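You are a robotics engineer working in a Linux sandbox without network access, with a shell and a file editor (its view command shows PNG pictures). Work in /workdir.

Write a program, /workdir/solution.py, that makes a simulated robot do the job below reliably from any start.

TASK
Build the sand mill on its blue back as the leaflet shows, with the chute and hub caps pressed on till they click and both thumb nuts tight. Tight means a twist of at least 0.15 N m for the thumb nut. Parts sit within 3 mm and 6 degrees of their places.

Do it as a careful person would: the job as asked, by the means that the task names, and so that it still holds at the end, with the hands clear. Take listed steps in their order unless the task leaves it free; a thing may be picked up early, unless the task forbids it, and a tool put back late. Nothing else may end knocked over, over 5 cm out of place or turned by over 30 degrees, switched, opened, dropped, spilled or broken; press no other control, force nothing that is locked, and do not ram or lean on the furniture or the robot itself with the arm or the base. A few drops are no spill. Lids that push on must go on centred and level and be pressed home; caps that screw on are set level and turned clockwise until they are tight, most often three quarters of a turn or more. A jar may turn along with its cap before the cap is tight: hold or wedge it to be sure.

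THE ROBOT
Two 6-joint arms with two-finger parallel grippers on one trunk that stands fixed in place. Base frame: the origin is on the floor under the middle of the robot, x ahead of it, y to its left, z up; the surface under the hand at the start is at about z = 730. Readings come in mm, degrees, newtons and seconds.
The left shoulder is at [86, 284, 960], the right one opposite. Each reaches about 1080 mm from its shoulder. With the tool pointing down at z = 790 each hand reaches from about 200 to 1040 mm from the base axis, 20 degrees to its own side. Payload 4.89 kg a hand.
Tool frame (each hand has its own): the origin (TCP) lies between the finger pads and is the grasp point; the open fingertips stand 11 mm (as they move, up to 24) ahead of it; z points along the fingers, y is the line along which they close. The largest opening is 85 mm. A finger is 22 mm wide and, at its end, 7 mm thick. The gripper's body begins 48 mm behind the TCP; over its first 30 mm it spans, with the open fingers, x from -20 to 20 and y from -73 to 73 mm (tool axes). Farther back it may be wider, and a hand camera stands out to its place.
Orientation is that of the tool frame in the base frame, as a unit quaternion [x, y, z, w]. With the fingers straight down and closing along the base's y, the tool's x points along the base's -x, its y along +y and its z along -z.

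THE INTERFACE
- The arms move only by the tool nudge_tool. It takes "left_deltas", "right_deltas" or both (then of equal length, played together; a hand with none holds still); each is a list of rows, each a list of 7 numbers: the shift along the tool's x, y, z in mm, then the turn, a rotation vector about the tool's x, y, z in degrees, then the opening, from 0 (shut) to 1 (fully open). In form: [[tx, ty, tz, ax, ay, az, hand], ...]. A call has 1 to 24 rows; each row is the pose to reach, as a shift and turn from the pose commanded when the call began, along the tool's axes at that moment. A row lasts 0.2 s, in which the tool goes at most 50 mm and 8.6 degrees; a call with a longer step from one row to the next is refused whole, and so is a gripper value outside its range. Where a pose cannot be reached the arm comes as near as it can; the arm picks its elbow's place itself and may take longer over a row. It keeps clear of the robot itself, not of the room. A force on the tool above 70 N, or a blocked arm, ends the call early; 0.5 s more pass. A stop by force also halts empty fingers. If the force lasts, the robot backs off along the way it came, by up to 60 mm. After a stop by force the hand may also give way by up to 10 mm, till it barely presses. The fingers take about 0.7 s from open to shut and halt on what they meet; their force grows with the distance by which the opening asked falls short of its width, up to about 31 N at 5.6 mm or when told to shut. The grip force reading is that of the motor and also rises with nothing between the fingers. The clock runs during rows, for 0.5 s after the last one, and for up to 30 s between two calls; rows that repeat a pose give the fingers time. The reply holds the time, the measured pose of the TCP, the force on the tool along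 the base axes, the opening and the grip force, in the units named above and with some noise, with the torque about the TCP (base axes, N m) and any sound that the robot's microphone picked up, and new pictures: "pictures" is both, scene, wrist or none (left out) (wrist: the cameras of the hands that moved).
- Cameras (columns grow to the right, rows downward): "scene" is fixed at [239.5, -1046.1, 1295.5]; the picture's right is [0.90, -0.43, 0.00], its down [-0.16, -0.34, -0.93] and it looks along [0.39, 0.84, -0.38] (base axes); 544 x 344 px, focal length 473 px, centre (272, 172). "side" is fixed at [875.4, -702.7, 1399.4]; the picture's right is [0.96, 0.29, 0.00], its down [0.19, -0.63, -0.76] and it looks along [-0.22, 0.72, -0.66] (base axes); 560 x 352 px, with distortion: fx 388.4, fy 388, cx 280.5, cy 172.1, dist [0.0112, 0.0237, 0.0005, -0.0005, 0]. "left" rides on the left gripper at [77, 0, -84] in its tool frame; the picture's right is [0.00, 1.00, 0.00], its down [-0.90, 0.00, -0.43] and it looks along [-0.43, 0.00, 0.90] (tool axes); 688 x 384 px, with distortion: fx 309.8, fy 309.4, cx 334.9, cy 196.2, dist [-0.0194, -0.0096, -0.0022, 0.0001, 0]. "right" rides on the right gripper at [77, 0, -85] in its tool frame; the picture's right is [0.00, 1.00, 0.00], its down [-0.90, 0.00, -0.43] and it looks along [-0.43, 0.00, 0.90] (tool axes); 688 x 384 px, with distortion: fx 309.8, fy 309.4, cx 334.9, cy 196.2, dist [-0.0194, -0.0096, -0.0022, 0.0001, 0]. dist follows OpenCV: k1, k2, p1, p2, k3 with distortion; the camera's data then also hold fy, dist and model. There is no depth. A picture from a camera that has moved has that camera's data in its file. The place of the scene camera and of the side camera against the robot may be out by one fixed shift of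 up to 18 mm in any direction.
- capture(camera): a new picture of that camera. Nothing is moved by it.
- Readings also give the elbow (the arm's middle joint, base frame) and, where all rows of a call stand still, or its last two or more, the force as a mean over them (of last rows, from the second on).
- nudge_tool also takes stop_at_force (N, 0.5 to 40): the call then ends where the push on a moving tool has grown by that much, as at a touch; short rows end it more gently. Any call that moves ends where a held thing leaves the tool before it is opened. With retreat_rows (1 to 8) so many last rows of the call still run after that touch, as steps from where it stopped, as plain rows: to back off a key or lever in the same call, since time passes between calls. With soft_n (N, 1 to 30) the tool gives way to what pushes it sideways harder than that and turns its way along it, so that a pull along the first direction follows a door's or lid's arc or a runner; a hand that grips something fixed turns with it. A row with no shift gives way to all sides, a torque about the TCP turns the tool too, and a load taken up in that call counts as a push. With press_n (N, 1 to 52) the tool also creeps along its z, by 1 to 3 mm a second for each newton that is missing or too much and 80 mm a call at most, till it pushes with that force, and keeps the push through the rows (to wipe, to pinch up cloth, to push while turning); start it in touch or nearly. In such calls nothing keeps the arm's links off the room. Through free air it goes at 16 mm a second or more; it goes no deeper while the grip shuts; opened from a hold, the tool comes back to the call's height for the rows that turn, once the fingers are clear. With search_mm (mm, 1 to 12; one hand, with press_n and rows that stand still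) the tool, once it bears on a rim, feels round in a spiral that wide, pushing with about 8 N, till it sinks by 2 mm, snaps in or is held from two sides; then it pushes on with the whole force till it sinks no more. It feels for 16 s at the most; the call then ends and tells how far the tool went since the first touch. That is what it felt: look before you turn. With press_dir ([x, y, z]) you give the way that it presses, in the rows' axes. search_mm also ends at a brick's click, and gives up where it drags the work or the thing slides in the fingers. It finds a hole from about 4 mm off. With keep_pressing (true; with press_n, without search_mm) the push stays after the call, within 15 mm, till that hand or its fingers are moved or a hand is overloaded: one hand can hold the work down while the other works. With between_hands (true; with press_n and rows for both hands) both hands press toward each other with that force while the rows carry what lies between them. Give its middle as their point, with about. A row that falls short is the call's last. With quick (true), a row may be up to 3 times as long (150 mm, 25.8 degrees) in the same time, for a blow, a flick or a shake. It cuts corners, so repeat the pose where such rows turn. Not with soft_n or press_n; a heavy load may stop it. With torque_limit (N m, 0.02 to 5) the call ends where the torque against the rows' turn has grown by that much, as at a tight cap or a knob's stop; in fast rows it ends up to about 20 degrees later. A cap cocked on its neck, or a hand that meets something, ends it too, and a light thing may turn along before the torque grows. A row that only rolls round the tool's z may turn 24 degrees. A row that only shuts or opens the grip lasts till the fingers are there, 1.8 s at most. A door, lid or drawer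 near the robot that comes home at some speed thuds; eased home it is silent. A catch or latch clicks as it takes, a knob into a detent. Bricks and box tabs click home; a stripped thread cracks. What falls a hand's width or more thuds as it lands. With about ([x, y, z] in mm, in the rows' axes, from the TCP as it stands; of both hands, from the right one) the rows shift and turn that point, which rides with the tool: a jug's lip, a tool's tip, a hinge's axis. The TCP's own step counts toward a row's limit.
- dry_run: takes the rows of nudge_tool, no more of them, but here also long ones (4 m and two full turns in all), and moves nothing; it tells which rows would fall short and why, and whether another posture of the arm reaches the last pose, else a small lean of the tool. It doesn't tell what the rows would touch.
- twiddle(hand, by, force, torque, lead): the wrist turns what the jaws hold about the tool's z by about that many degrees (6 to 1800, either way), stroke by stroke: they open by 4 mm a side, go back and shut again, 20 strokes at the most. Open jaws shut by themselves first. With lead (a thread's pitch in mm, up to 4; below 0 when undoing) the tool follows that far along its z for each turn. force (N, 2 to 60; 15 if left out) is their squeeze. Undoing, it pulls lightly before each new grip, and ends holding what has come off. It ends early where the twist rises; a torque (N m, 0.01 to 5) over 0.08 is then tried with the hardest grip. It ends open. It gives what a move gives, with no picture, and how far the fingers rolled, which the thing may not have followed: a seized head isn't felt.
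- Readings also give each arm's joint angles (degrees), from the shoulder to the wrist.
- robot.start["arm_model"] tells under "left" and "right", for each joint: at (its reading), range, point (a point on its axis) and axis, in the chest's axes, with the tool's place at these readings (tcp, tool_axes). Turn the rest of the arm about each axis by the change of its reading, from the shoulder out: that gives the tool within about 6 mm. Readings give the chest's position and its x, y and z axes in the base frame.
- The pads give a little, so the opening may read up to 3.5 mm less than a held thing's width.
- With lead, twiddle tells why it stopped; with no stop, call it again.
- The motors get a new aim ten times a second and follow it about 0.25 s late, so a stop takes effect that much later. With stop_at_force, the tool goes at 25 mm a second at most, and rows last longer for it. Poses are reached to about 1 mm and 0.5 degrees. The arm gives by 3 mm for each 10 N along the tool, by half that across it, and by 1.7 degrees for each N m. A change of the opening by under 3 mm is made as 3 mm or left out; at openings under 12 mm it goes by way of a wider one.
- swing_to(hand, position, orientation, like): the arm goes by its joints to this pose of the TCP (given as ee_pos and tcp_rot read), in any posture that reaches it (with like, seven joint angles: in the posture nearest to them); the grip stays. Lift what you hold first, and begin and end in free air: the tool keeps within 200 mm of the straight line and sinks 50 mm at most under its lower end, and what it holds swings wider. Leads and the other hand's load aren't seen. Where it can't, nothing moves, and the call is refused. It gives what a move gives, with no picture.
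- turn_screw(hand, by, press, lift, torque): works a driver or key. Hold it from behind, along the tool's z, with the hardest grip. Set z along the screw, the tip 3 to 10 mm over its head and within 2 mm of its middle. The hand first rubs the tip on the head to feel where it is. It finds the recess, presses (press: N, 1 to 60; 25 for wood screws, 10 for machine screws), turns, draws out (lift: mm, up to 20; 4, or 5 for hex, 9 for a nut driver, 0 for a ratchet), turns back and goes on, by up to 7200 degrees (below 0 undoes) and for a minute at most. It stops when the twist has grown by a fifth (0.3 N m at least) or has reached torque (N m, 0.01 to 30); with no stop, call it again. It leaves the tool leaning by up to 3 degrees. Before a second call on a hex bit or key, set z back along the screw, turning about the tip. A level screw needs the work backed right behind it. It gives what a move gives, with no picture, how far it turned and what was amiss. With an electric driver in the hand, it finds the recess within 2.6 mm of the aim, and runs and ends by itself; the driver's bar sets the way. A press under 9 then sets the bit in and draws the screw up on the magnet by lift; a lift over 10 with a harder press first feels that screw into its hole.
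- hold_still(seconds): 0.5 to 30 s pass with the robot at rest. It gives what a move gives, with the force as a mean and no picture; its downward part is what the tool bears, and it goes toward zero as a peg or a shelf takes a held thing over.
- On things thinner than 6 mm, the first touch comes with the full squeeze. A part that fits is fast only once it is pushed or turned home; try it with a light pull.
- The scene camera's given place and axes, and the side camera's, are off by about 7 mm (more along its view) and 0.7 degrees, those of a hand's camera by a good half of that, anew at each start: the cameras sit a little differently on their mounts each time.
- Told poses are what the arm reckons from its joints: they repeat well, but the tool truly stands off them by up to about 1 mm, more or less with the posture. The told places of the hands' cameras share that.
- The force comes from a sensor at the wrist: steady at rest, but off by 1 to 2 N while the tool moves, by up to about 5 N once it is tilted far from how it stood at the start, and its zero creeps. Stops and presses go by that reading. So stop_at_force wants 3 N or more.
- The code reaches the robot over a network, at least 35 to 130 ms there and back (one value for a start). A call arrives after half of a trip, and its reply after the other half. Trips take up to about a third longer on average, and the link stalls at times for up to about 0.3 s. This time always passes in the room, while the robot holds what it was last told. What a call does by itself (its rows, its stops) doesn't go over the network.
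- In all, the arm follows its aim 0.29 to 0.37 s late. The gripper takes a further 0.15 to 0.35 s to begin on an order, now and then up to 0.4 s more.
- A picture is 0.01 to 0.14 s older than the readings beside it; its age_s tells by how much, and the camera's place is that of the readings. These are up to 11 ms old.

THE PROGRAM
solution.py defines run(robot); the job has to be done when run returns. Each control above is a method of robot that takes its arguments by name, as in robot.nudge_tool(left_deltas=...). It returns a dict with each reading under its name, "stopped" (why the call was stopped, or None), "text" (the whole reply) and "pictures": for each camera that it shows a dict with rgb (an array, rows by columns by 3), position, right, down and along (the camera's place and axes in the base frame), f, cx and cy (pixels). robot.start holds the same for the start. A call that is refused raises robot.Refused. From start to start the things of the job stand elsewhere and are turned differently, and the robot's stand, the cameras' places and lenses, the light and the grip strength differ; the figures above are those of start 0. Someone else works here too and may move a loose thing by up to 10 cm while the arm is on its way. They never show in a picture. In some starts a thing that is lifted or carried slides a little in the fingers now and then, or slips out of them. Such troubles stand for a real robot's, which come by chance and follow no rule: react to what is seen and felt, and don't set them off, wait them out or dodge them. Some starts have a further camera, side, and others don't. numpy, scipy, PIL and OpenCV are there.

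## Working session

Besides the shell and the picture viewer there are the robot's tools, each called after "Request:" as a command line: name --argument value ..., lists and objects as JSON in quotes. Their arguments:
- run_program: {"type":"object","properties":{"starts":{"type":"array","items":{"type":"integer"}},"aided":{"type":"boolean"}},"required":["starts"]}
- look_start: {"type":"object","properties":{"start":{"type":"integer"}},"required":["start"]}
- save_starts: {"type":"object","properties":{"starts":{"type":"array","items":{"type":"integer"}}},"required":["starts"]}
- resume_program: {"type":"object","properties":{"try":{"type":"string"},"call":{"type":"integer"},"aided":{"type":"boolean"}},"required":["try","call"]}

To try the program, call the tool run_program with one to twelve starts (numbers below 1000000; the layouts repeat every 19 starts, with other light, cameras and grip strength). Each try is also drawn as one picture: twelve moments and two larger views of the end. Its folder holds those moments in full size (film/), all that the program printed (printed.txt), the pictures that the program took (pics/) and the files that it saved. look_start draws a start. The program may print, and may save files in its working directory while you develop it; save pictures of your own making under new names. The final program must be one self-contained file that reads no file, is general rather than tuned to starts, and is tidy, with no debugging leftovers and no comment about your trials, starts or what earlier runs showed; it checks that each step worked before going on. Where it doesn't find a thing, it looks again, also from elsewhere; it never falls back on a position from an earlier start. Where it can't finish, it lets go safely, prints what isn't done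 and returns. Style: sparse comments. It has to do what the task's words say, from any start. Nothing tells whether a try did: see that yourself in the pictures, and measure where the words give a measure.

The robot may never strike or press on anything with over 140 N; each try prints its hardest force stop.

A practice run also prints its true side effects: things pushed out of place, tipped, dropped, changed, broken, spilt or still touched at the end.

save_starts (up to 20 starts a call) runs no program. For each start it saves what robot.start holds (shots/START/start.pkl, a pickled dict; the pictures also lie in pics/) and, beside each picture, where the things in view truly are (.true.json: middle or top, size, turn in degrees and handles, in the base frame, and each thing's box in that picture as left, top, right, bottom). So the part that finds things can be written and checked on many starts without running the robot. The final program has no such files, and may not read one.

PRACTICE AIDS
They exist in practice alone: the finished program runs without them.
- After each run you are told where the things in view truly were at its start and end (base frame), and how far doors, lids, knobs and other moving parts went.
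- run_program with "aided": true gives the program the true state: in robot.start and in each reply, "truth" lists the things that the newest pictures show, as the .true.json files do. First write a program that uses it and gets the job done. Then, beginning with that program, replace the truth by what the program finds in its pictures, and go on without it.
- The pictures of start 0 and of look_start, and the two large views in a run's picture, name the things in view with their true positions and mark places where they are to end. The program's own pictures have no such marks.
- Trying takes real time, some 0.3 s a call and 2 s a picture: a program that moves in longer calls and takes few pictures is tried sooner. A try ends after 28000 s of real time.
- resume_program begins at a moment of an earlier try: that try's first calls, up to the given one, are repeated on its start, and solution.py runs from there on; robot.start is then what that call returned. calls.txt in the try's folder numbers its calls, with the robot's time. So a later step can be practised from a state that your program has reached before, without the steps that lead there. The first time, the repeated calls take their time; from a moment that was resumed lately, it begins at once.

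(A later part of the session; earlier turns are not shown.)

View /workdir/v/a.png

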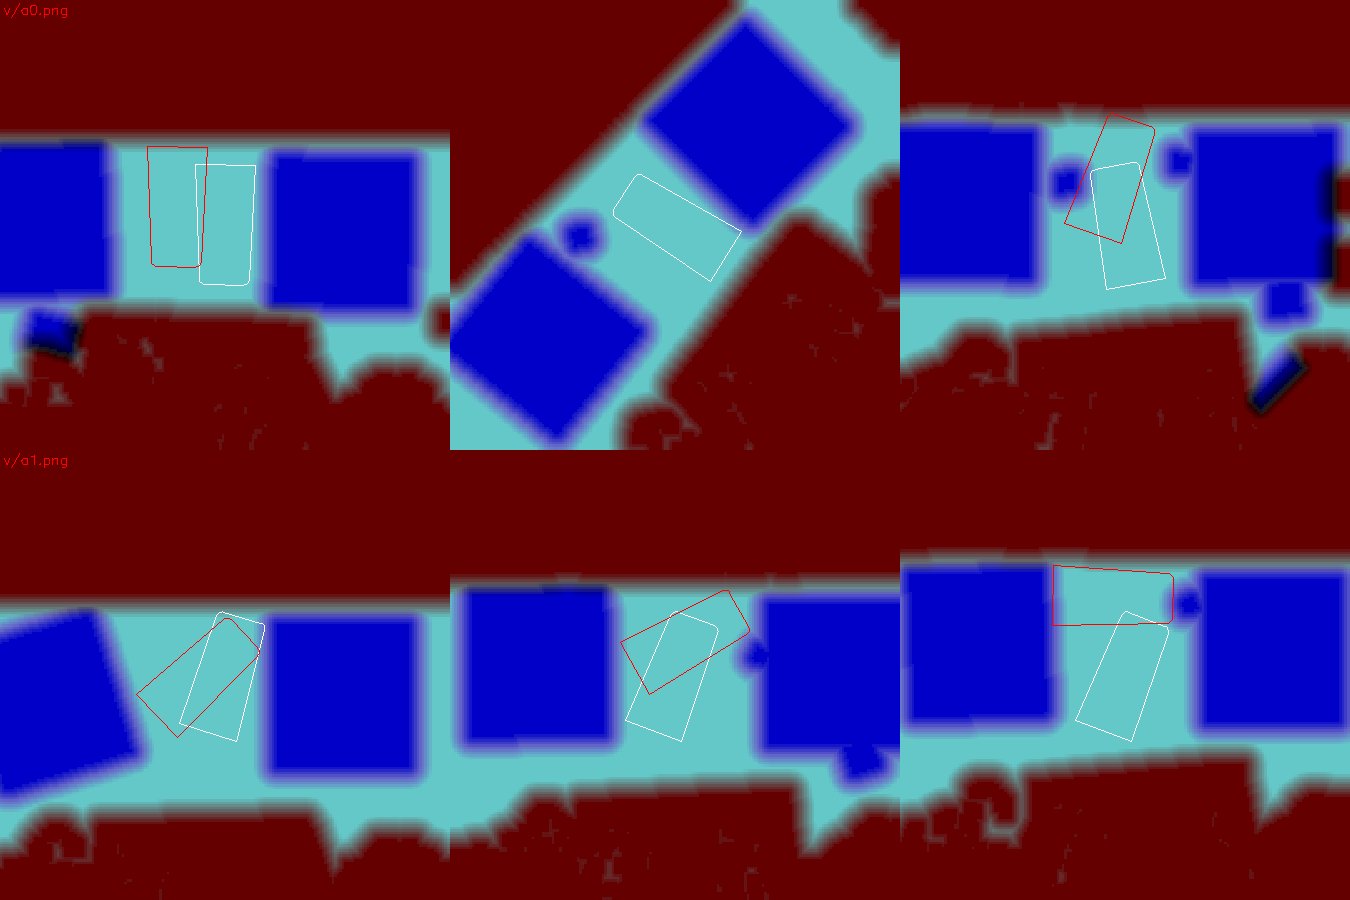

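```bash
cd /workdir; ls -la . src tools; wc -l src/*.py
```

```text
.:
total 132
drwxr-xr-x 11 agent agent  4096 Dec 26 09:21 .
drwxr-xr-x 22 root  root   4096 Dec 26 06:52 ..
drwxr-xr-x  2 agent agent  4096 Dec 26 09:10 __pycache__
-rw-r--r--  1 agent agent  4485 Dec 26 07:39 dim.pkl
drwxr-xr-x  3 agent agent  4096 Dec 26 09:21 old
drwxr-xr-x  2 agent agent  4096 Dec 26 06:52 pics
-rw-r--r--  1 agent agent   240 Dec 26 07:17 q0l.npy
-rw-r--r--  1 agent agent   240 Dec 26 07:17 q0r.npy
drwxr-xr-x 20 agent agent  4096 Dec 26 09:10 runs
drwxr-xr-x 21 agent agent  4096 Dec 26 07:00 shots
-rw-r--r--  1 agent agent 38833 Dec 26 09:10 solution.py
drwxr-xr-x  2 agent agent  4096 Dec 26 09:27 src
drwxr-xr-x  3 agent agent  4096 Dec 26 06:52 start0
-rw-r--r--  1 agent agent 27702 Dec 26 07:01 tab.txt
drwxr-xr-x  2 agent agent  4096 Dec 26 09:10 tools
drwxr-xr-x  2 agent agent  4096 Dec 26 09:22 v

src:
total 76
drwxr-xr-x  2 agent agent  4096 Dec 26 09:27 .
drwxr-xr-x 11 agent agent  4096 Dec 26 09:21 ..
-rw-r--r--  1 agent agent  8002 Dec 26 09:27 10_geom.py
-rw-r--r--  1 agent agent  6497 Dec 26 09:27 20_parts.py
-rw-r--r--  1 agent agent  9129 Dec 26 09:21 30_fit.py
-rw-r--r--  1 agent agent 10087 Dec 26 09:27 35_find.py
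-rw-r--r--  1 agent agent  8243 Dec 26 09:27 50_arm.py
-rw-r--r--  1 agent agent  6820 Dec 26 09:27 60_bench.py
-rw-r--r--  1 agent agent  5005 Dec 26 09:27 70_plan.py

tools:
total 108
drwxr-xr-x  2 agent agent 4096 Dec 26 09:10 .
drwxr-xr-x 11 agent agent 4096 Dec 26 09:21 ..
-rw-r--r--  1 agent agent 2146 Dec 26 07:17 ba.py
-rw-r--r--  1 agent agent 1745 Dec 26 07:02 base.py
-rw-r--r--  1 agent agent 1363 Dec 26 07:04 cam.py
-rw-r--r--  1 agent agent 3012 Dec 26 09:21 data.py
-rw-r--r--  1 agent agent 5406 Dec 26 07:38 dimfit.py
-rw-r--r--  1 agent agent 4711 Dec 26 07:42 exp2.py
-rw-r--r--  1 agent agent 9079 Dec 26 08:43 exp3.py
-rw-r--r--  1 agent agent 1523 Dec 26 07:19 explore1.py
-rw-r--r--  1 agent agent 1268 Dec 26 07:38 fingfit.py
-rw-r--r--  1 agent agent  352 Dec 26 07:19 logger.py
-rw-r--r--  1 agent agent 1810 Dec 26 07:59 m3.py
-rw-r--r--  1 agent agent 1874 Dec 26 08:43 m4.py
-rw-r--r--  1 agent agent 1094 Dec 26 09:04 m5.py
-rw-r--r--  1 agent agent 2256 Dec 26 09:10 m6.py
-rwxr-xr-x  1 agent agent  130 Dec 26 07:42 mk.sh
-rw-r--r--  1 agent agent 3176 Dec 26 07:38 models_dev.py
-rw-r--r--  1 agent agent 1438 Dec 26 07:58 reach.py
-rw-r--r--  1 agent agent  772 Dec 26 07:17 rect.py
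-rw-r--r--  1 agent agent  573 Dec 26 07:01 sheet.py
-rw-r--r--  1 agent agent  668 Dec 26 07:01 tab.py
-rw-r--r--  1 agent agent 1052 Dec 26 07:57 track.py
  219 src/10_geom.py
  141 src/20_parts.py
  180 src/30_fit.py
  191 src/35_find.py
  189 src/50_arm.py
  132 src/60_bench.py
  107 src/70_plan.py
 1159 total
```

```bash
cd /workdir; cat src/0*.py src/10_geom.py src/20_parts.py 2>/dev/null
```

```text
"""Builds the sand mill on its blue back, in the order of the leaflet."""
import functools
import itertools

import cv2
import numpy as np
from scipy.spatial import cKDTree
from scipy.spatial.transform import Rotation

HANDS = ('left', 'right')
UP = np.array([0., 0., 1.])
TABLE = 730.


# Geometry: poses are 4 x 4 matrices, lengths are mm, angles are degrees.

def frame(p=(0, 0, 0), R=np.eye(3)):
    T = np.eye(4)
    T[:3, :3], T[:3, 3] = R, p
    return T


def turn(x=0., y=0., z=0.):
    return frame(R=Rotation.from_rotvec([x, y, z], degrees=True).as_matrix())


def shift(x=0., y=0., z=0.):
    return frame((x, y, z))


def flat(x, y, z, yaw=0.):
    return shift(x, y, z) @ turn(z=yaw)


def twist(v):
    return shift(*v[:3]) @ turn(*v[3:])


def untwist(T):
    return np.r_[T[:3, 3], Rotation.from_matrix(T[:3, :3]).as_rotvec(degrees=True)]


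def inv(T):
    return frame(-T[:3, :3].T @ T[:3, 3], T[:3, :3].T)


def carry(T, points):
    return np.asarray(points, float) @ T[:3, :3].T + T[:3, 3]


def yaw_of(T):
    return np.degrees(np.arctan2(T[1, 0] - T[0, 1], T[0, 0] + T[1, 1]))


def tilt_of(T):
    return np.degrees(np.arccos(np.clip(T[2, 2], -1, 1)))


def bearing(v):
    return np.degrees(np.arctan2(v[1], v[0]))


def wrap(angle, period=360.):
    return (angle + period / 2) % period - period / 2


def norm(v):
    return np.linalg.norm(v, axis=-1)


def unit(v):
    return v / np.maximum(norm(v), 1e-9)[..., None]


def ring(n, start=0., end=360.):
    a = np.radians(start + (end - start) * (np.arange(n) + .5) / n)
    return np.c_[np.cos(a), np.sin(a)]


def at_height(xy, z):
    return np.c_[xy, np.broadcast_to(z, len(xy))]


class Prism:
    """A convex upright solid. `edges` names those that show: top, bottom, sides."""

    def __init__(self, outline, z0, z1, edges='tbs', radius=None, bore=None):
        self.outline = np.array(outline, float)
        self.z0, self.z1, self.edges, self.radius, self.bore = z0, z1, edges, radius, bore
        self.middle = self.outline.mean(0)
        along = unit(np.roll(self.outline, -1, 0) - self.outline)
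        normals = np.c_[along[:, 1], -along[:, 0]]
        if normals[0] @ (self.outline[0] - self.middle) < 0:
            normals = -normals
        self.normals = np.vstack([at_height(normals, 0), UP, -UP])
        self.limits = np.r_[(normals * self.outline).sum(1), z1, -z0]
        self.corners = np.vstack([at_height(self.outline, z0), at_height(self.outline, z1)])
        self.centre = self.corners.mean(0)
        self.size = norm(self.corners - self.centre).max()

    def gap(self, points):
        return (points @ self.normals.T - self.limits).max(1)

    def blocks(self, points, eye, margin):
        """Whether the solid, grown by margin, lies between each point and the eye."""
        room = self.limits + margin - points @ self.normals.T
        rate = (eye - points) @ self.normals.T
        t = room / np.where(abs(rate) < 1e-9, 1e-9, rate)
        leave = np.where(rate > -1e-9, t, 1).min(1)
        return np.where(rate > -1e-9, 0, t).max(1) < np.minimum(leave, 1)

    def rim(self, spacing):
        """Points round the outline, with tangents and outward normals."""
        if self.radius:
            out = ring(max(12, int(2 * np.pi * self.radius / spacing)))
            return self.middle + self.radius * out, np.c_[-out[:, 1], out[:, 0]], out
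        rows = []
        for a, b, out in zip(self.outline, np.roll(self.outline, -1, 0), self.normals):
            n = max(1, int(norm(b - a) / spacing - .37))
            rows += [[*(a + (b - a) * (i + 1) / (n + 1)), *unit(b - a), *out[:2]] for i in range(n)]
        return np.hsplit(np.array(rows), 3)

    def skin(self, spacing):
        xy = np.vstack([self.rim(spacing)[0], self.outline[:0 if self.radius else None]])
        heights = np.linspace(self.z0, self.z1, int((self.z1 - self.z0) / spacing / 1.5) + 2)
        return np.vstack([at_height(xy, z) for z in heights])


def cylinder(x, y, r, z0, z1, edges='tbs', bore=None):
    return Prism(np.array([x, y]) + r * ring(20), z0, z1, edges, r, bore)


def box(x0, x1, y0, y1, z0, z1, edges='tbs'):
    return Prism([(x0, y0), (x1, y0), (x1, y1), (x0, y1)], z0, z1, edges)


def beam(a, b, width, z0, z1, edges='tbs', trim=0.):
    a, b = np.array(a, float), np.array(b, float)
    along = unit(b - a)
    side = np.array([-along[1], along[0]]) * width / 2
    a, b = a + trim * along, b - trim * along
    return Prism([a - side, b - side, b + side, a + side], z0, z1, edges)


class Shape:
    """A thing made of prisms, with points sampled along its edges."""

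    def __init__(self, solids, spacing=1.5):
        self.solids = solids
        fixed, rounded = [], [np.zeros((0, 4))]
        for s in solids:
            xy, along, out = s.rim(spacing)
            for key, z, inward in (('t', s.z1, -.3), ('b', s.z0, .3)):
                if key in s.edges:
                    fixed.append(np.c_[at_height(xy, z), at_height(along, 0),
                                       at_height(xy + .4 * out, z + inward)])
            if s.bore:
                out = ring(16)
                points = at_height(s.middle + s.bore * out, s.z1)
                fixed.append(np.c_[points, -out[:, 1], out[:, 0], np.zeros(16), points + UP])
            n = int((s.z1 - s.z0) / spacing - .37)
            if 's' not in s.edges or n < 2:
                continue
            zs = np.linspace(s.z0, s.z1, n + 2)[1:-1]
            if s.radius:
                rounded.append(np.c_[np.tile(s.middle, (n, 1)), zs, np.full(n, s.radius)])
                continue
            sides = s.normals[:-2]
            for corner, a, b in zip(s.outline, sides, np.roll(sides, 1, 0)):
                if a @ b < .85:
                    points = at_height(np.tile(corner, (n, 1)), zs)
                    fixed.append(np.c_[points, np.tile(UP, (n, 1)), points + .4 * (a + b)])
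        fixed = np.vstack(fixed or [np.zeros((0, 9))])
        self.points, self.tangents = fixed[:, :3], fixed[:, 3:6]
        self.rounded = np.vstack(rounded)
        self.bare = np.r_[self.gap(fixed[:, 6:]) > 0, np.ones(2 * len(self.rounded), bool)]
        self.corners = np.vstack([s.corners for s in solids])
        self.low, self.high = self.corners.min(0), self.corners.max(0)
        self.centre = (self.low + self.high) / 2
        self.size = norm(self.corners - self.centre).max()
        self.splits = np.cumsum([len(s.corners) for s in solids])[:-1]
        self.skin = np.vstack([s.skin(2 * spacing) for s in solids])

    def gap(self, points):
        return np.min([s.gap(points) for s in self.solids], 0)

    def edges(self, eye):
        """Edge points and their directions, with the cylinders' outlines as seen from the eye."""
        axis, r = self.rounded[:, :3], self.rounded[:, 3:]
        to_eye = eye[:2] - axis[:, :2]
        ahead = unit(to_eye)
        k = np.minimum(r / norm(to_eye)[:, None], 1)
        side = np.c_[-ahead[:, 1], ahead[:, 0]] * np.sqrt(1 - k * k)
        outlines = [axis + at_height(r * (k * ahead + sign * side), 0) for sign in (1, -1)]
        return (np.vstack([self.points, *outlines]),
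                np.vstack([self.tangents, np.tile(UP, (2 * len(axis), 1))]))

    def hides(self, points, eye, margin):
        hidden = np.zeros(len(points), bool)
        rays = unit(points - eye)
        if not (norm(np.cross(rays, self.centre - eye)) < self.size + abs(margin)).any():
            return hidden
        for s in self.solids:
            near = np.flatnonzero(~hidden & (norm(np.cross(rays, s.centre - eye)) < s.size + abs(margin)))
            if len(near):
                hidden[near] = s.blocks(points[near], eye, margin)
        return hidden


class Body:
    """A shape at a pose, in the base frame or, if a hand is named, in that hand's tool frame."""

    def __init__(self, shape, pose, hand=None):
        self.shape, self.pose, self.hand = shape, pose, hand

    @property
    def centre(self):
        return carry(self.pose, self.shape.centre)


# The kit. Each part's frame is at its underside and is turned like the back's when it is built in.

POSTS = [(-31, 88), (-31, -106)]
PINS = [(31, 88), (31, -106)]
BOSSES = [(12, 38), (-14, -14), (12, -66)]
PEG = (-36, 44)
PLATE, BOSS_TOP, PEG_TOP, PIN_TOP, POST_TOP, SLEEVE_TOP, AXLE_TOP = 5, 13, 17, 35, 64, 46, 57
BAR_THICK, COLLAR, TRAY_FLOOR, SOCKET_TOP, RAILS = 5.3, 11.6, 4, 11.6, 8
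BAR_TOP = SLEEVE_TOP + BAR_THICK
KNOTS = [POSTS[0], *BOSSES, POSTS[1]]


def back_shape():
    corner = np.array([38.35, 107.7]) + 12 * ring(7, -4, 97)
    outline = [(-59.9, -120), (59.9, -120), *corner, *(corner * [-1, 1])[::-1]]
    return Shape([Prism(outline, .8, PLATE), box(-39.6, -32.4, 40.3, 47.5, PLATE, PEG_TOP)]
                 + [cylinder(x, y, 7.6, PLATE, BOSS_TOP, bore=3.05) for x, y in BOSSES]
                 + [cylinder(x, y, 2.85, PLATE, PIN_TOP - 2, 'bs') for x, y in PINS]
                 + [cylinder(x, y, 2.85, PLATE, POST_TOP - 2, 'bs') for x, y in POSTS])


def wheel_shape():
    solids = [cylinder(0, 0, 25.9, 0, 2.5), cylinder(0, 0, 6.9, 2.5, 29.7, 't', 3.3)]
    for angle in range(0, 360, 60):
        a, b, c, d = carry(turn(z=angle), [(6, 0, 0), (19.1, 0, 0), (18.5, -.2, 0), (24.3, 4.8, 0)])[:, :2]
        solids += [beam(a, b, 2.3, 2.5, 27.6, 'tb'), beam(c, d, 2.3, 2.5, 27.6)]
    return Shape(solids)


def bar_shape():
    solids = [cylinder(x, y, 11.9, 0, BAR_THICK + .1, bore=3.9) for x, y in POSTS]
    for x, y in BOSSES:
        solids += [cylinder(x, y, 12, 0, BAR_THICK), cylinder(x, y, 6.3, BAR_THICK, COLLAR, bore=3.95)]
    for a, b in zip(KNOTS, KNOTS[1:]):
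        solids += [beam(a, b, 14.9, 0, BAR_THICK, 'tb'), beam(a, b, 11.8, BAR_THICK, 10.5, trim=17.2)]
    return Shape(solids)


def tray_outline(radius):
    middles = [(116.5, 126.5), (-116.5, 126.5), (-116.5, -126.5), (116.5, -126.5)]
    return np.vstack([m + radius * ring(3, 90 * i - 22.5, 90 * i + 112.5) for i, m in enumerate(middles)])


SLEEVES = [cylinder(x, 0, 6.9, 0, 40.6, bore=3.5) for x in (-31, 31)]
SHAPES = {
    'back': back_shape(),
    'axle': Shape([cylinder(0, 0, 2.85, 0, 51.5)]),
    'socket': Shape([cylinder(0, 0, 8.8, 0, SOCKET_TOP)]),
    'stand': Shape([cylinder(0, 0, 8.8, 0, SOCKET_TOP), cylinder(0, 0, 2.85, SOCKET_TOP, 51.5, 'ts')]),
    'tray': Shape([Prism(tray_outline(13), 0, 14, 'tb'), Prism(tray_outline(8.5), 0, 14, '')], 2.5),
    'leaflet': Shape([box(-1, 1, -210, 210, 0, 297)], 6),
    'chute': Shape([box(-7.8, 7.8, -7.8, 7.8, 0, 33.7), beam((5.25, -6.4), (13, -23.7), 2.7, 0, 33.7)], 1.2),
    'wheel': wheel_shape(),
    'hopper': Shape([Prism([(-8, -16), (8, -16), (35.9, 33.9), (-35.9, 33.9)], 0, 40.6),
                     box(-26, 26, -2, 2, 0, 40.6, 'tb'), *SLEEVES]),
    'foot': Shape([box(-55.7, 55.7, -13.9, -9.2, 0, 40.5), *SLEEVES,
                   *[box(x - 3, x + 3, -11, -5, 0, 40.5, 'tb') for x in (-31, 31)]]),
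    'bar': bar_shape(),
    'nut': Shape([cylinder(0, 0, 12.1, 0, 14.9, 't', 3.2), cylinder(0, 0, 12.3, 0, 13, 'bs')], 1.2),
    'cap': Shape([cylinder(0, 0, 10.9, 0, 10.5)], 1.2),
}
PERIOD = {'tray': 180, 'wheel': 60, 'nut': 15, 'cap': 15, 'axle': 15}
STEPS = ([('axle', None, shift(*boss, PLATE)) for boss in BOSSES]
         + [('chute', 'pink', shift(*PEG, PLATE))]
         + [('wheel', colour, shift(*boss, BOSS_TOP)) for colour, boss in zip(('red', 'yellow', 'green'), BOSSES)]
         + [('hopper', 'orange', shift(0, POSTS[0][1], PLATE)), ('foot', 'teal', shift(0, POSTS[1][1], PLATE)),
            ('bar', 'white', shift(z=SLEEVE_TOP))]
         + [('nut', 'yellow', shift(*post, BAR_TOP)) for post in POSTS]
         + [('cap', 'purple', shift(*boss, BAR_TOP)) for boss in BOSSES])

# How high over its seat each part first meets what it goes on.
ENTRY = {'axle': BOSS_TOP - PLATE, 'chute': PEG_TOP - PLATE, 'wheel': AXLE_TOP - BOSS_TOP, 'hopper': POST_TOP - PLATE,
         'foot': POST_TOP - PLATE, 'bar': POST_TOP - SLEEVE_TOP, 'nut': POST_TOP - BAR_TOP, 'cap': COLLAR - BAR_THICK}


class Thing(Body):
    """Once it is built in, `seat` is its pose on the back."""

    def __init__(self, kind, colour, pose=np.eye(4)):
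        super().__init__(SHAPES[kind], pose)
        self.kind, self.colour, self.seat = kind, colour, None


# The hand.

DOWN = turn(y=180)


def fingertip(opening):
    """How far the fingertips stand ahead of the TCP."""
    return np.sqrt(57.15 ** 2 - (opening / 2 - 5.4) ** 2) - 32.3


def fingers(opening):
    tip, solids = fingertip(opening), []
    for half, inner, outer, start, end in ((11.2, 0, 7.5, 0, 38), (9, 7, 14, 9, 45), (13, 0, 16, 37, 60),
                                           (18, 10, 32, 43, 80)):
        for side in (1, -1):
            y = sorted((side * (opening / 2 + inner), side * (opening / 2 + outer)))
            solids.append(box(-half, half, *y, tip - end, tip - start, ''))
    return Shape(solids, 20)


@functools.lru_cache(None)
def whole_hand(opening):
    return Shape(fingers(opening).solids + [box(-20, 20, -73, 73, -78, -48, ''), box(-45, 45, -45, 45, -240, -78, ''),
                                            box(45, 105, -25, 25, -115, -58, '')], 20)


class Hold:
    """How a part is gripped: its width, the opening to come with, and places (x, y, z, yaw) for the fingertips."""

    def __init__(self, width, opening, places):
        self.width, self.opening, self.grips = width, opening, []
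        leans = (0, 10, -10, 20, -20, 30, -30, 45, -45, 60, -60)
        for place, lean, aside, short in itertools.product(places, leans, (0, 4, -4), (0, 3)):
            pose = flat(*place) @ shift(z=5) @ turn(y=lean) @ DOWN @ shift(aside, 0, 5 - short - fingertip(width))
            self.grips.append((abs(aside) + 1.5 * short, pose))


def round_places(x, y, z, step=15, first=0):
    return [(x, y, z, yaw) for yaw in np.arange(first, first + 360, step)]


def rib_places():
    for a, b in np.array([KNOTS[1:3], KNOTS[2:4]]):
        yield from round_places(*(a + b) / 2, 0, 180, bearing(b - a))


HOLDS = {
    'back': Hold(15.5, 32, round_places(*BOSSES[1], PLATE + 1.5, 30)),
    'axle': Hold(6, 22, round_places(0, 0, 30)),
    'chute': Hold(16, 30, round_places(0, 4, 16, 180, 90)),
    'wheel': Hold(51, 63, round_places(0, 0, 12, 60, 101.2)),
    'hopper': Hold(76, 85, round_places(0, 0, 20, 180, 90)),
    'foot': Hold(4.8, 20, round_places(0, -11.55, 22, 180)),
    'bar': Hold(14.8, 30, list(rib_places())),
    'nut': Hold(25.5, 38, round_places(0, 0, 3)),
    'cap': Hold(21.6, 32, round_places(0, 0, 4)),
}
```

```bash
cd /workdir; cat src/30_fit.py src/35_find.py
```

```text
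# Seeing: shapes are fitted to the edges in the hands' pictures.

class Picture:
    def __init__(self, shot, hand=None, tool=None, opening=None):
        self.rgb, self.hand, self.tool, self.opening = shot['rgb'], hand, tool, opening
        axes = Rotation.from_matrix(np.array([shot['right'], shot['down'], shot['along']]).T)
        self.told = frame(shot['position'], axes.as_matrix())
        self.f = np.array([shot['f'], shot.get('fy', shot['f'])])
        self.middle = np.array([shot['cx'], shot['cy']])
        self.dist = np.array(shot.get('dist', np.zeros(5)), float)
        self.size = np.array(self.rgb.shape[1::-1])
        self.mount = np.eye(4)
        self.own, self.masks = [], None
        smooth = cv2.GaussianBlur(self.rgb.astype(np.float32), (0, 0), .6)
        self.slopes = [cv2.Scharr(smooth, -1, *d, scale=1 / 32) for d in ((1, 0), (0, 1))]
        self.grain = max(.7, float(np.median(norm(self.slopes[0][::3, ::3]))))

    @property
    def camera(self):
        return self.tool @ self.mount if self.hand else self.told

    def sees(self, body):
        """The body's pose in the camera's frame."""
        return inv(self.mount if body.hand else self.camera) @ body.pose

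    def project(self, points):
        x, y = (points[..., i] / np.maximum(points[..., 2], 1) for i in (0, 1))
        k1, k2, p1, p2, k3 = self.dist
        r2 = np.minimum(x * x + y * y, 2.5)
        k = 1 + r2 * (k1 + r2 * (k2 + r2 * k3))
        bent = [x * k + 2 * p1 * x * y + p2 * (r2 + 2 * x * x), y * k + p1 * (r2 + 2 * y * y) + 2 * p2 * x * y]
        return np.stack(bent, -1) * self.f + self.middle

    def pixels(self, points):
        return self.project(carry(inv(self.camera), points))

    def inside(self, uv, border=4):
        return ((uv > border) & (uv < self.size - 1 - border)).all(-1)

    def on_level(self, uv, z):
        K = np.array([[self.f[0], 0, self.middle[0]], [0, self.f[1], self.middle[1]], [0, 0, 1]])
        xy = cv2.undistortPoints(np.array(uv, float).reshape(-1, 1, 2), K, self.dist).reshape(-1, 2)
        rays, eye = at_height(xy, 1) @ self.camera[:3, :3].T, self.camera[:3, 3]
        return eye + rays * ((z - eye[2]) / np.minimum(rays[:, 2], -1e-3))[:, None]

    def sample(self, image, uv):
        grid = uv.reshape(-1, uv.shape[-2], 2).astype(np.float32)
        out = cv2.remap(image, grid, None, cv2.INTER_LINEAR, borderMode=cv2.BORDER_REPLICATE)
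        return out.reshape(uv.shape[:-1] + image.shape[2:])


class Trace:
    """The visible edge points of one body in one picture, and the picture's edges near them."""

    def __init__(self, picture, body, others, reach):
        self.picture, self.body = picture, body
        T = picture.sees(body)
        eye = inv(T)[:3, 3]
        points, tangents = body.shape.edges(eye)
        seen = carry(T, points)
        keep = body.shape.bare & (seen[:, 2] > 20) & picture.inside(picture.project(seen))
        keep[keep] = ~body.shape.hides(points[keep], eye, -.12)
        self.unhidden = keep.sum()
        for other in others:
            if other is not body and other.hand in (None, picture.hand) and keep.any():
                back = inv(picture.sees(other))
                margin = 1. if other.hand and not body.hand else -.12
                keep[keep] = ~other.shape.hides(carry(back, seen[keep]), back[:3, 3], margin)
        uv = picture.project(seen)
        along = picture.project(carry(T, points + tangents)) - uv
        keep &= norm(along) > .15 * picture.f[0] / np.maximum(seen[:, 2], 1)
        self.index = np.flatnonzero(keep)
        self.points, self.uv, along = points[keep], uv[keep], along[keep]
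        self.weight = np.minimum(norm(along) / 2, 1)
        along = unit(along)
        self.normal = np.c_[-along[:, 1], along[:, 0]]
        self.found, self.strength = np.zeros((0, 3)), np.zeros((0, 3))
        if len(self.uv):
            self.mark_crowded()
            self.search(along, reach)

    def mark_crowded(self):
        """Edges that run close beside another are found less exactly."""
        i, j = cKDTree(self.uv).query_pairs(3.2, output_type='ndarray').T
        apart = abs(((self.uv[i] - self.uv[j]) * self.normal[i]).sum(1))
        close = (apart > .7) & (abs((self.normal[i] * self.normal[j]).sum(1)) > .9)
        self.weight[np.r_[i[close], j[close]]] *= .25

    def search(self, along, reach):
        steps = np.arange(-reach - 1, reach + 1.1, .5)
        grid = (self.uv[:, None, None] + steps[:, None] * self.normal[:, None, None]
                + np.array([-1.2, 0, 1.2])[:, None, None] * along[:, None, None])
        grid = grid.reshape(len(self.uv), -1, 2)
        slope = sum(self.picture.sample(image, grid) * n[:, None, None]
                    for image, n in zip(self.picture.slopes, self.normal.T))
        g = norm(slope.reshape(len(self.uv), 3, len(steps), 3).mean(1)) / self.picture.grain
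        before, here, after = g[:, :-4], g[:, 2:-2], g[:, 4:]
        peaks = np.where((here >= g[:, 1:-3]) & (here > g[:, 3:-1]) & (here > 2), here, 0)
        curve = np.minimum(before - 2 * here + after, -1e-6)
        place = steps[2:-2] + np.clip((before - after) / (2 * curve), -.5, .5)
        best = np.argsort(-peaks, 1)[:, :3]
        self.found = np.take_along_axis(place, best, 1)
        self.strength = np.take_along_axis(peaks, best, 1)

    def misses(self, scale):
        """For each point: pixels from the likeliest edge, that edge's strength, and the point."""
        seen = carry(self.picture.sees(self.body), self.points)
        moved = ((self.picture.project(seen) - self.uv) * self.normal).sum(1)
        off = moved[:, None] - self.found
        best = np.argmax(self.strength ** .7 / (1 + (off / scale) ** 2), 1)[:, None]
        return np.take_along_axis(off, best, 1)[:, 0], np.take_along_axis(self.strength, best, 1)[:, 0], seen

    def equations(self, scale):
        """Misses, weights, and how the misses change as the body or the camera moves."""
        miss, strength, seen = self.misses(2 * scale)
        weight = self.weight * strength ** 2 / (strength ** 2 + 36) / (1 + (miss / scale) ** 2) ** 2
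        n = self.normal * self.picture.f / seen[:, 2:]
        pull = np.c_[n, -(n * seen[:, :2]).sum(1) / seen[:, 2]]
        own = pull @ self.picture.sees(self.body)[:3, :3]
        by_body = np.c_[own, np.radians(np.cross(self.points, own))]
        return miss, weight, by_body, -np.c_[pull, np.radians(np.cross(seen, pull))]

    def hits(self):
        miss, strength, _ = self.misses(1.)
        return (abs(miss) < 1) & (strength > 2.5)


def freedom(spread, about=np.eye(4)):
    """A body's likely errors (3 shifts, 3 turns), given along the axes of a frame within the body."""
    R, p = about[:3, :3], about[:3, 3]
    lever = np.radians(np.cross(p, R.T).T)
    return np.block([[R, lever], [np.zeros((3, 3)), R]]) * np.array(spread, float)


WIDE = ((9, 4), (7, 3), (4, 1.5), (3, 1), (2, .7))
NEAR = ((5, 2), (3, 1), (2, .7))


def refine(pictures, free, scenery=(), steps=NEAR, mount=None):
    """Moves the bodies in `free` (body: its freedom) onto the pictures' edges; returns their traces.

    With `mount`, a freedom too, the camera's place on the hand is fitted as well."""
    bodies = list(free)
    blocks = [free[b] for b in bodies]
    if mount is not None:
        blocks += [mount] + [freedom([.2] * 3 + [.05] * 3)] * len(pictures)
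    x = np.zeros(6 * len(blocks))
    everything = bodies + [b for b in scenery if b not in free]
    for reach, scale in steps:
        traces = [(i, j, Trace(p, b, everything + p.own, reach))
                  for i, b in enumerate(bodies) for j, p in enumerate(pictures)]
        traces = [(i, j, t) for i, j, t in traces if len(t.uv)]
        for _ in range(3):
            H, g = np.eye(len(x)), x.copy()
            for i, j, trace in traces:
                miss, weight, by_body, by_camera = trace.equations(scale)
                used = {i: by_body}
                if mount is not None:
                    used.update({len(bodies): by_camera, len(bodies) + 1 + j: by_camera})
                J = np.hstack([used[k] @ blocks[k] for k in used])
                columns = np.concatenate([np.arange(6 * k, 6 * k + 6) for k in used])
                H[np.ix_(columns, columns)] += J.T @ (J * weight[:, None])
                g[columns] += J.T @ (weight * miss)
            step = -np.linalg.solve(H, g)
            x += step
            moves = [twist(block @ s) for block, s in zip(blocks, step.reshape(-1, 6))]
            for body, move in zip(bodies, moves):
                body.pose = body.pose @ move
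            for picture, move in zip(pictures, moves[len(bodies) + 1:]):
                picture.mount = picture.mount @ moves[len(bodies)]
                picture.tool = picture.tool @ picture.mount @ move @ inv(picture.mount)
    return {b: [t for i, _, t in traces if bodies[i] is b] for b in bodies}


def support(traces, least=12):
    """The share of a body's visible edge points that lie on edges of the pictures."""
    hits = np.concatenate([t.hits() for t in traces] + [np.zeros(0)])
    return hits.sum() / max(len(hits), least)



# Finding: a shape's outline is matched with the patches of its colour.

HUES = {'blue': (208, 240, .28), 'orange': (12, 29, .62), 'yellow': (38, 58, .6), 'red': (-8, 10, .6),
        'green': (112, 155, .45), 'teal': (158, 197, .38), 'pink': (-40, -8, .3), 'purple': (252, 305, .28)}


def colour_masks(picture):
    hsv = cv2.cvtColor(cv2.GaussianBlur(picture.rgb, (0, 0), .8).astype(np.float32) / 255, cv2.COLOR_RGB2HSV)
    hue, saturation, value = hsv.transpose(2, 0, 1)
    hand = np.zeros(hue.shape, np.uint8)
    for body in picture.own:
        for solid in body.shape.solids[:6]:
            seen = carry(picture.sees(body), solid.skin(6))
            cv2.fillConvexPoly(hand, cv2.convexHull(picture.project(seen[seen[:, 2] > 15]).astype(np.int32)), 1)
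    black = cv2.morphologyEx(((value < .22) & (saturation < .45)).astype(np.uint8), cv2.MORPH_OPEN, np.ones((7, 7)))
    hand = cv2.dilate(hand | black & cv2.dilate(hand, np.ones((81, 301))), np.ones((5, 5))) > 0
    masks = {name: ((hue - low) % 360 < high - low) & (saturation > least) & (value > .07)
             for name, (low, high, least) in HUES.items()}
    woody = (hue > 26) & (hue < 52) & (saturation < .58) & ~hand
    sure = woody & (saturation > .27)
    pale = .66 * np.median(np.r_[saturation[sure], .38])
    masks['wood'] = woody & (saturation > pale) & (value > .55 * np.percentile(np.r_[value[sure], .4], 80))
    masks['grey'] = (saturation < pale) & (value > .1) & ~hand
    whiteness, ground = value * (1 - saturation), (masks['wood'] | masks['grey']).astype(np.float32)
    around = cv2.blur(whiteness * ground, (121, 121)) / (cv2.blur(ground, (121, 121)) + 1e-3)
    masks['white'] = masks['grey'] & (whiteness > 1.2 * around)
    masks['hand'] = hand
    return masks


def colours(picture, colour):
    """Where the picture shows the colour, and where it would unless something is in front."""
    if not picture.masks:
        picture.masks = colour_masks(picture)
    masks = picture.masks
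    if (colour,) not in masks:
        front = [masks[c] for c in HUES if c != colour and (c != 'blue' or colour in ('grey', 'wood'))]
        front += [masks['white']] * (colour in HUES)
        masks[colour,] = masks[colour] | ~(np.any(front, 0) | masks['hand'])
    return masks[colour], masks[colour,]


def overlap(picture, thing):
    """Pixel counts within the thing's outline (its colour, in view, all) and round it (its colour, in view)."""
    seen = carry(picture.sees(thing), thing.shape.corners)
    if seen[:, 2].min() < 15:
        return np.zeros(5)
    uv = picture.project(seen)
    halo = int(min(2 + thing.shape.size / 6, 14) * picture.f[0] / seen[:, 2].mean()) + 1
    low = np.clip(uv.min(0) - halo, 0, picture.size).astype(int)
    high = np.clip(uv.max(0) + halo + 1, 0, picture.size).astype(int)
    if (high - low).min() < 2:
        return np.zeros(5)
    outline = np.zeros((high - low)[::-1], np.uint8)
    for corners in np.split(np.round(4 * (uv - low)).astype(np.int32), thing.shape.splits):
        cv2.fillConvexPoly(outline, cv2.convexHull(corners), 1, shift=2)
    near = cv2.dilate(outline, np.ones((2 * halo + 1,) * 2, np.uint8)) > outline
    shown, open_view = (m[low[1]:high[1], low[0]:high[0]] for m in colours(picture, thing.colour))
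    outline = outline > 0
    return np.array([np.count_nonzero(m) for m in (outline & shown, outline & open_view, outline,
                                                   near & shown, near & open_view)])


def likeness(pictures, thing, strict=False):
    counts = np.array([overlap(p, thing) for p in pictures])
    hit, inside, _, spill, around = counts.sum(0)
    return hit / (inside + spill + .1 * counts[:, 2].max() + 10) * (1 - strict * spill / (around + 10))


def climb(pictures, thing, ways, rounds=3):
    """Moves the thing along the ways (pose -> pose, by an amount) for as long as its likeness grows."""
    best, pose = likeness(pictures, thing), thing.pose
    for size in .5 ** np.arange(rounds):
        for _ in range(8):
            before = best
            for way, amount in itertools.product(ways, (size, -size)):
                thing.pose = way(pose, amount)
                score = likeness(pictures, thing)
                if score > best:
                    best, pose = score, thing.pose
            if best < before + 1e-3:
                break
    thing.pose = pose
    return best


def slides(thing):
    step = 2 + thing.shape.size / 12

    def spin(pose, amount):
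        centre = carry(pose, thing.shape.centre)
        return shift(*centre) @ turn(z=amount * np.degrees(step / thing.shape.size)) @ shift(*-centre) @ pose
    return [lambda pose, a: shift(x=a * step) @ pose, lambda pose, a: shift(y=a * step) @ pose, spin]


def level(thing, spread=3., rise=0., tilt=0.):
    """The freedom of a thing that lies on something level."""
    spin = min(np.degrees(spread / thing.shape.size) * 2, 6)
    return freedom([spread, spread, rise, tilt, tilt, spin], inv(thing.pose) @ shift(*thing.centre))


def patches(picture, colour):
    """The middle and the area of each patch of a colour."""
    mask = cv2.morphologyEx(colours(picture, colour)[0].astype(np.uint8), cv2.MORPH_CLOSE, np.ones((3, 3)))
    _, _, stats, middles = cv2.connectedComponentsWithStats(mask)
    return [(middle, area) for middle, area in zip(middles[1:], stats[1:, cv2.CC_STAT_AREA]) if area > 40]


def resting(shape, rest, spot, yaw):
    """The pose of a shape that rests that way up, with its middle over the spot."""
    return flat(*spot, yaw) @ shift(*-carry(rest, shape.centre)[:2], -carry(rest, shape.corners)[:, 2].min()) @ rest


def best_pose(pictures, thing, poses, scenery, keep=3):
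    """Sets the thing where it best matches the pictures, setting out from the poses; returns how well."""
    def score(pose):
        thing.pose = pose
        return likeness(pictures, thing)
    starts, results = [], [(0, 0, poses[0])]
    for value, i in sorted(((score(pose), i) for i, pose in enumerate(poses)), reverse=True):
        if value > .15 and len(starts) < keep and all(
                norm(untwist(inv(pose) @ poses[i])) > 14 + thing.shape.size / 10 for pose in starts):
            starts.append(poses[i])
    for thing.pose in starts:
        if climb(pictures, thing, slides(thing)) < max(.4, results[0][1] - .15):
            continue
        clearest = sorted(pictures, key=lambda p: -overlap(p, thing)[0])[:2]
        edges = support(refine(clearest, {thing: level(thing)}, scenery)[thing])
        value = likeness(pictures, thing, strict=True)
        results = sorted(results + [(value + edges / 2, value, thing.pose)], key=lambda r: -r[0])
    thing.pose = results[0][2]
    return results[0][0]


def seek(pictures, kind, colour, floor, scenery, rests=(np.eye(4),)):
    """Things of that kind in the pictures, the likeliest first, each with its score."""
    def possible(spot, picture):
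        return norm(spot[:2]) < 1300 and not any(
            b.shape.hides(carry(inv(b.pose), [spot]), inv(picture.sees(b))[:3, 3], 0)[0]
            for b in scenery if b.kind == 'leaflet')
    shape, found, tried = SHAPES[kind], [], []
    blobs = [(area, i, middle) for i, p in enumerate(pictures) for middle, area in patches(p, colour)]
    for area, i, middle in sorted(blobs, key=lambda blob: -blob[0]):
        picture, thing = pictures[i], Thing(kind, colour)
        spot = picture.on_level(middle, TABLE + min(shape.centre[2], 20))[0]
        if not possible(spot, picture) or any(norm(spot[:2] - other[:2]) < 5 + shape.size / 3 for other in tried):
            continue
        spot[2] = floor(spot)
        thing.pose = resting(shape, rests[0], spot, 0)
        if not .25 < area / (overlap(picture, thing)[2] + 1) < 4:
            continue
        poses = [resting(shape, rest, spot, yaw) for rest in rests
                 for yaw in range(0, PERIOD.get(kind, 360) if rest is rests[0] else 360, 15)]
        score = best_pose(pictures, thing, poses, scenery)
        tried.append(spot)
        if score > .5 and possible(thing.centre, picture):
            tried.append(thing.centre)
            found.append((score, thing))
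    found.sort(key=lambda f: -f[0])
    return [(score, thing) for i, (score, thing) in enumerate(found)
            if all(norm(thing.centre - other.centre) > shape.size for _, other in found[:i])]


def seek_stands(pictures, tray, scenery):
    """The axles' sockets have the colour of their tray and are found by their round edges."""
    xy = np.stack(np.meshgrid(np.arange(-115., 116), np.arange(-125., 126)), -1)
    points = carry(tray.pose, at_height(xy.reshape(-1, 2), TRAY_FLOOR + SOCKET_TOP))
    votes, views = np.zeros(xy.shape[:2]), np.zeros(xy.shape[:2])
    for picture in pictures:
        uv = picture.pixels(points).reshape(xy.shape)
        plain = colours(picture, 'grey')[0] & ~picture.masks['white']
        plain = picture.sample(plain.astype(np.float32), uv) * picture.inside(uv) > .5
        plain = cv2.erode(plain.astype(np.uint8), cv2.getStructuringElement(cv2.MORPH_ELLIPSE, (21, 21)))
        grey = cv2.GaussianBlur(np.log(picture.sample(picture.rgb.astype(np.float32), uv).mean(2) + 5), (0, 0), .7)
        slope = np.stack(np.gradient(grey - cv2.GaussianBlur(grey, (0, 0), 2.5))[::-1], -1)
        slope /= norm(slope)[..., None] + .015
        rounds = [np.roll(abs(slope @ out) - abs(slope @ [-out[1], out[0]]),
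                          tuple(-np.round(8.8 * out[::-1]).astype(int)), (0, 1)) for out in ring(24)]
        weight = plain * (300 / norm(picture.camera[:3, 3] - points).reshape(plain.shape)) ** 4
        votes += weight * np.mean(rounds, 0)
        views += weight
    votes = cv2.GaussianBlur(votes / (views + .2), (0, 0), .8)
    peaks = (votes == cv2.dilate(votes, np.ones((25, 25)))) & (votes > .22)
    found = []
    for spot, vote in zip(xy[peaks], votes[peaks]):
        stand = Thing('stand', None, tray.pose @ shift(*spot, TRAY_FLOOR))
        refine(pictures, {stand: level(stand, 1.5)}, scenery, NEAR[1:])
        found.append((vote, stand))
    return sorted(found, key=lambda f: -f[0])
```

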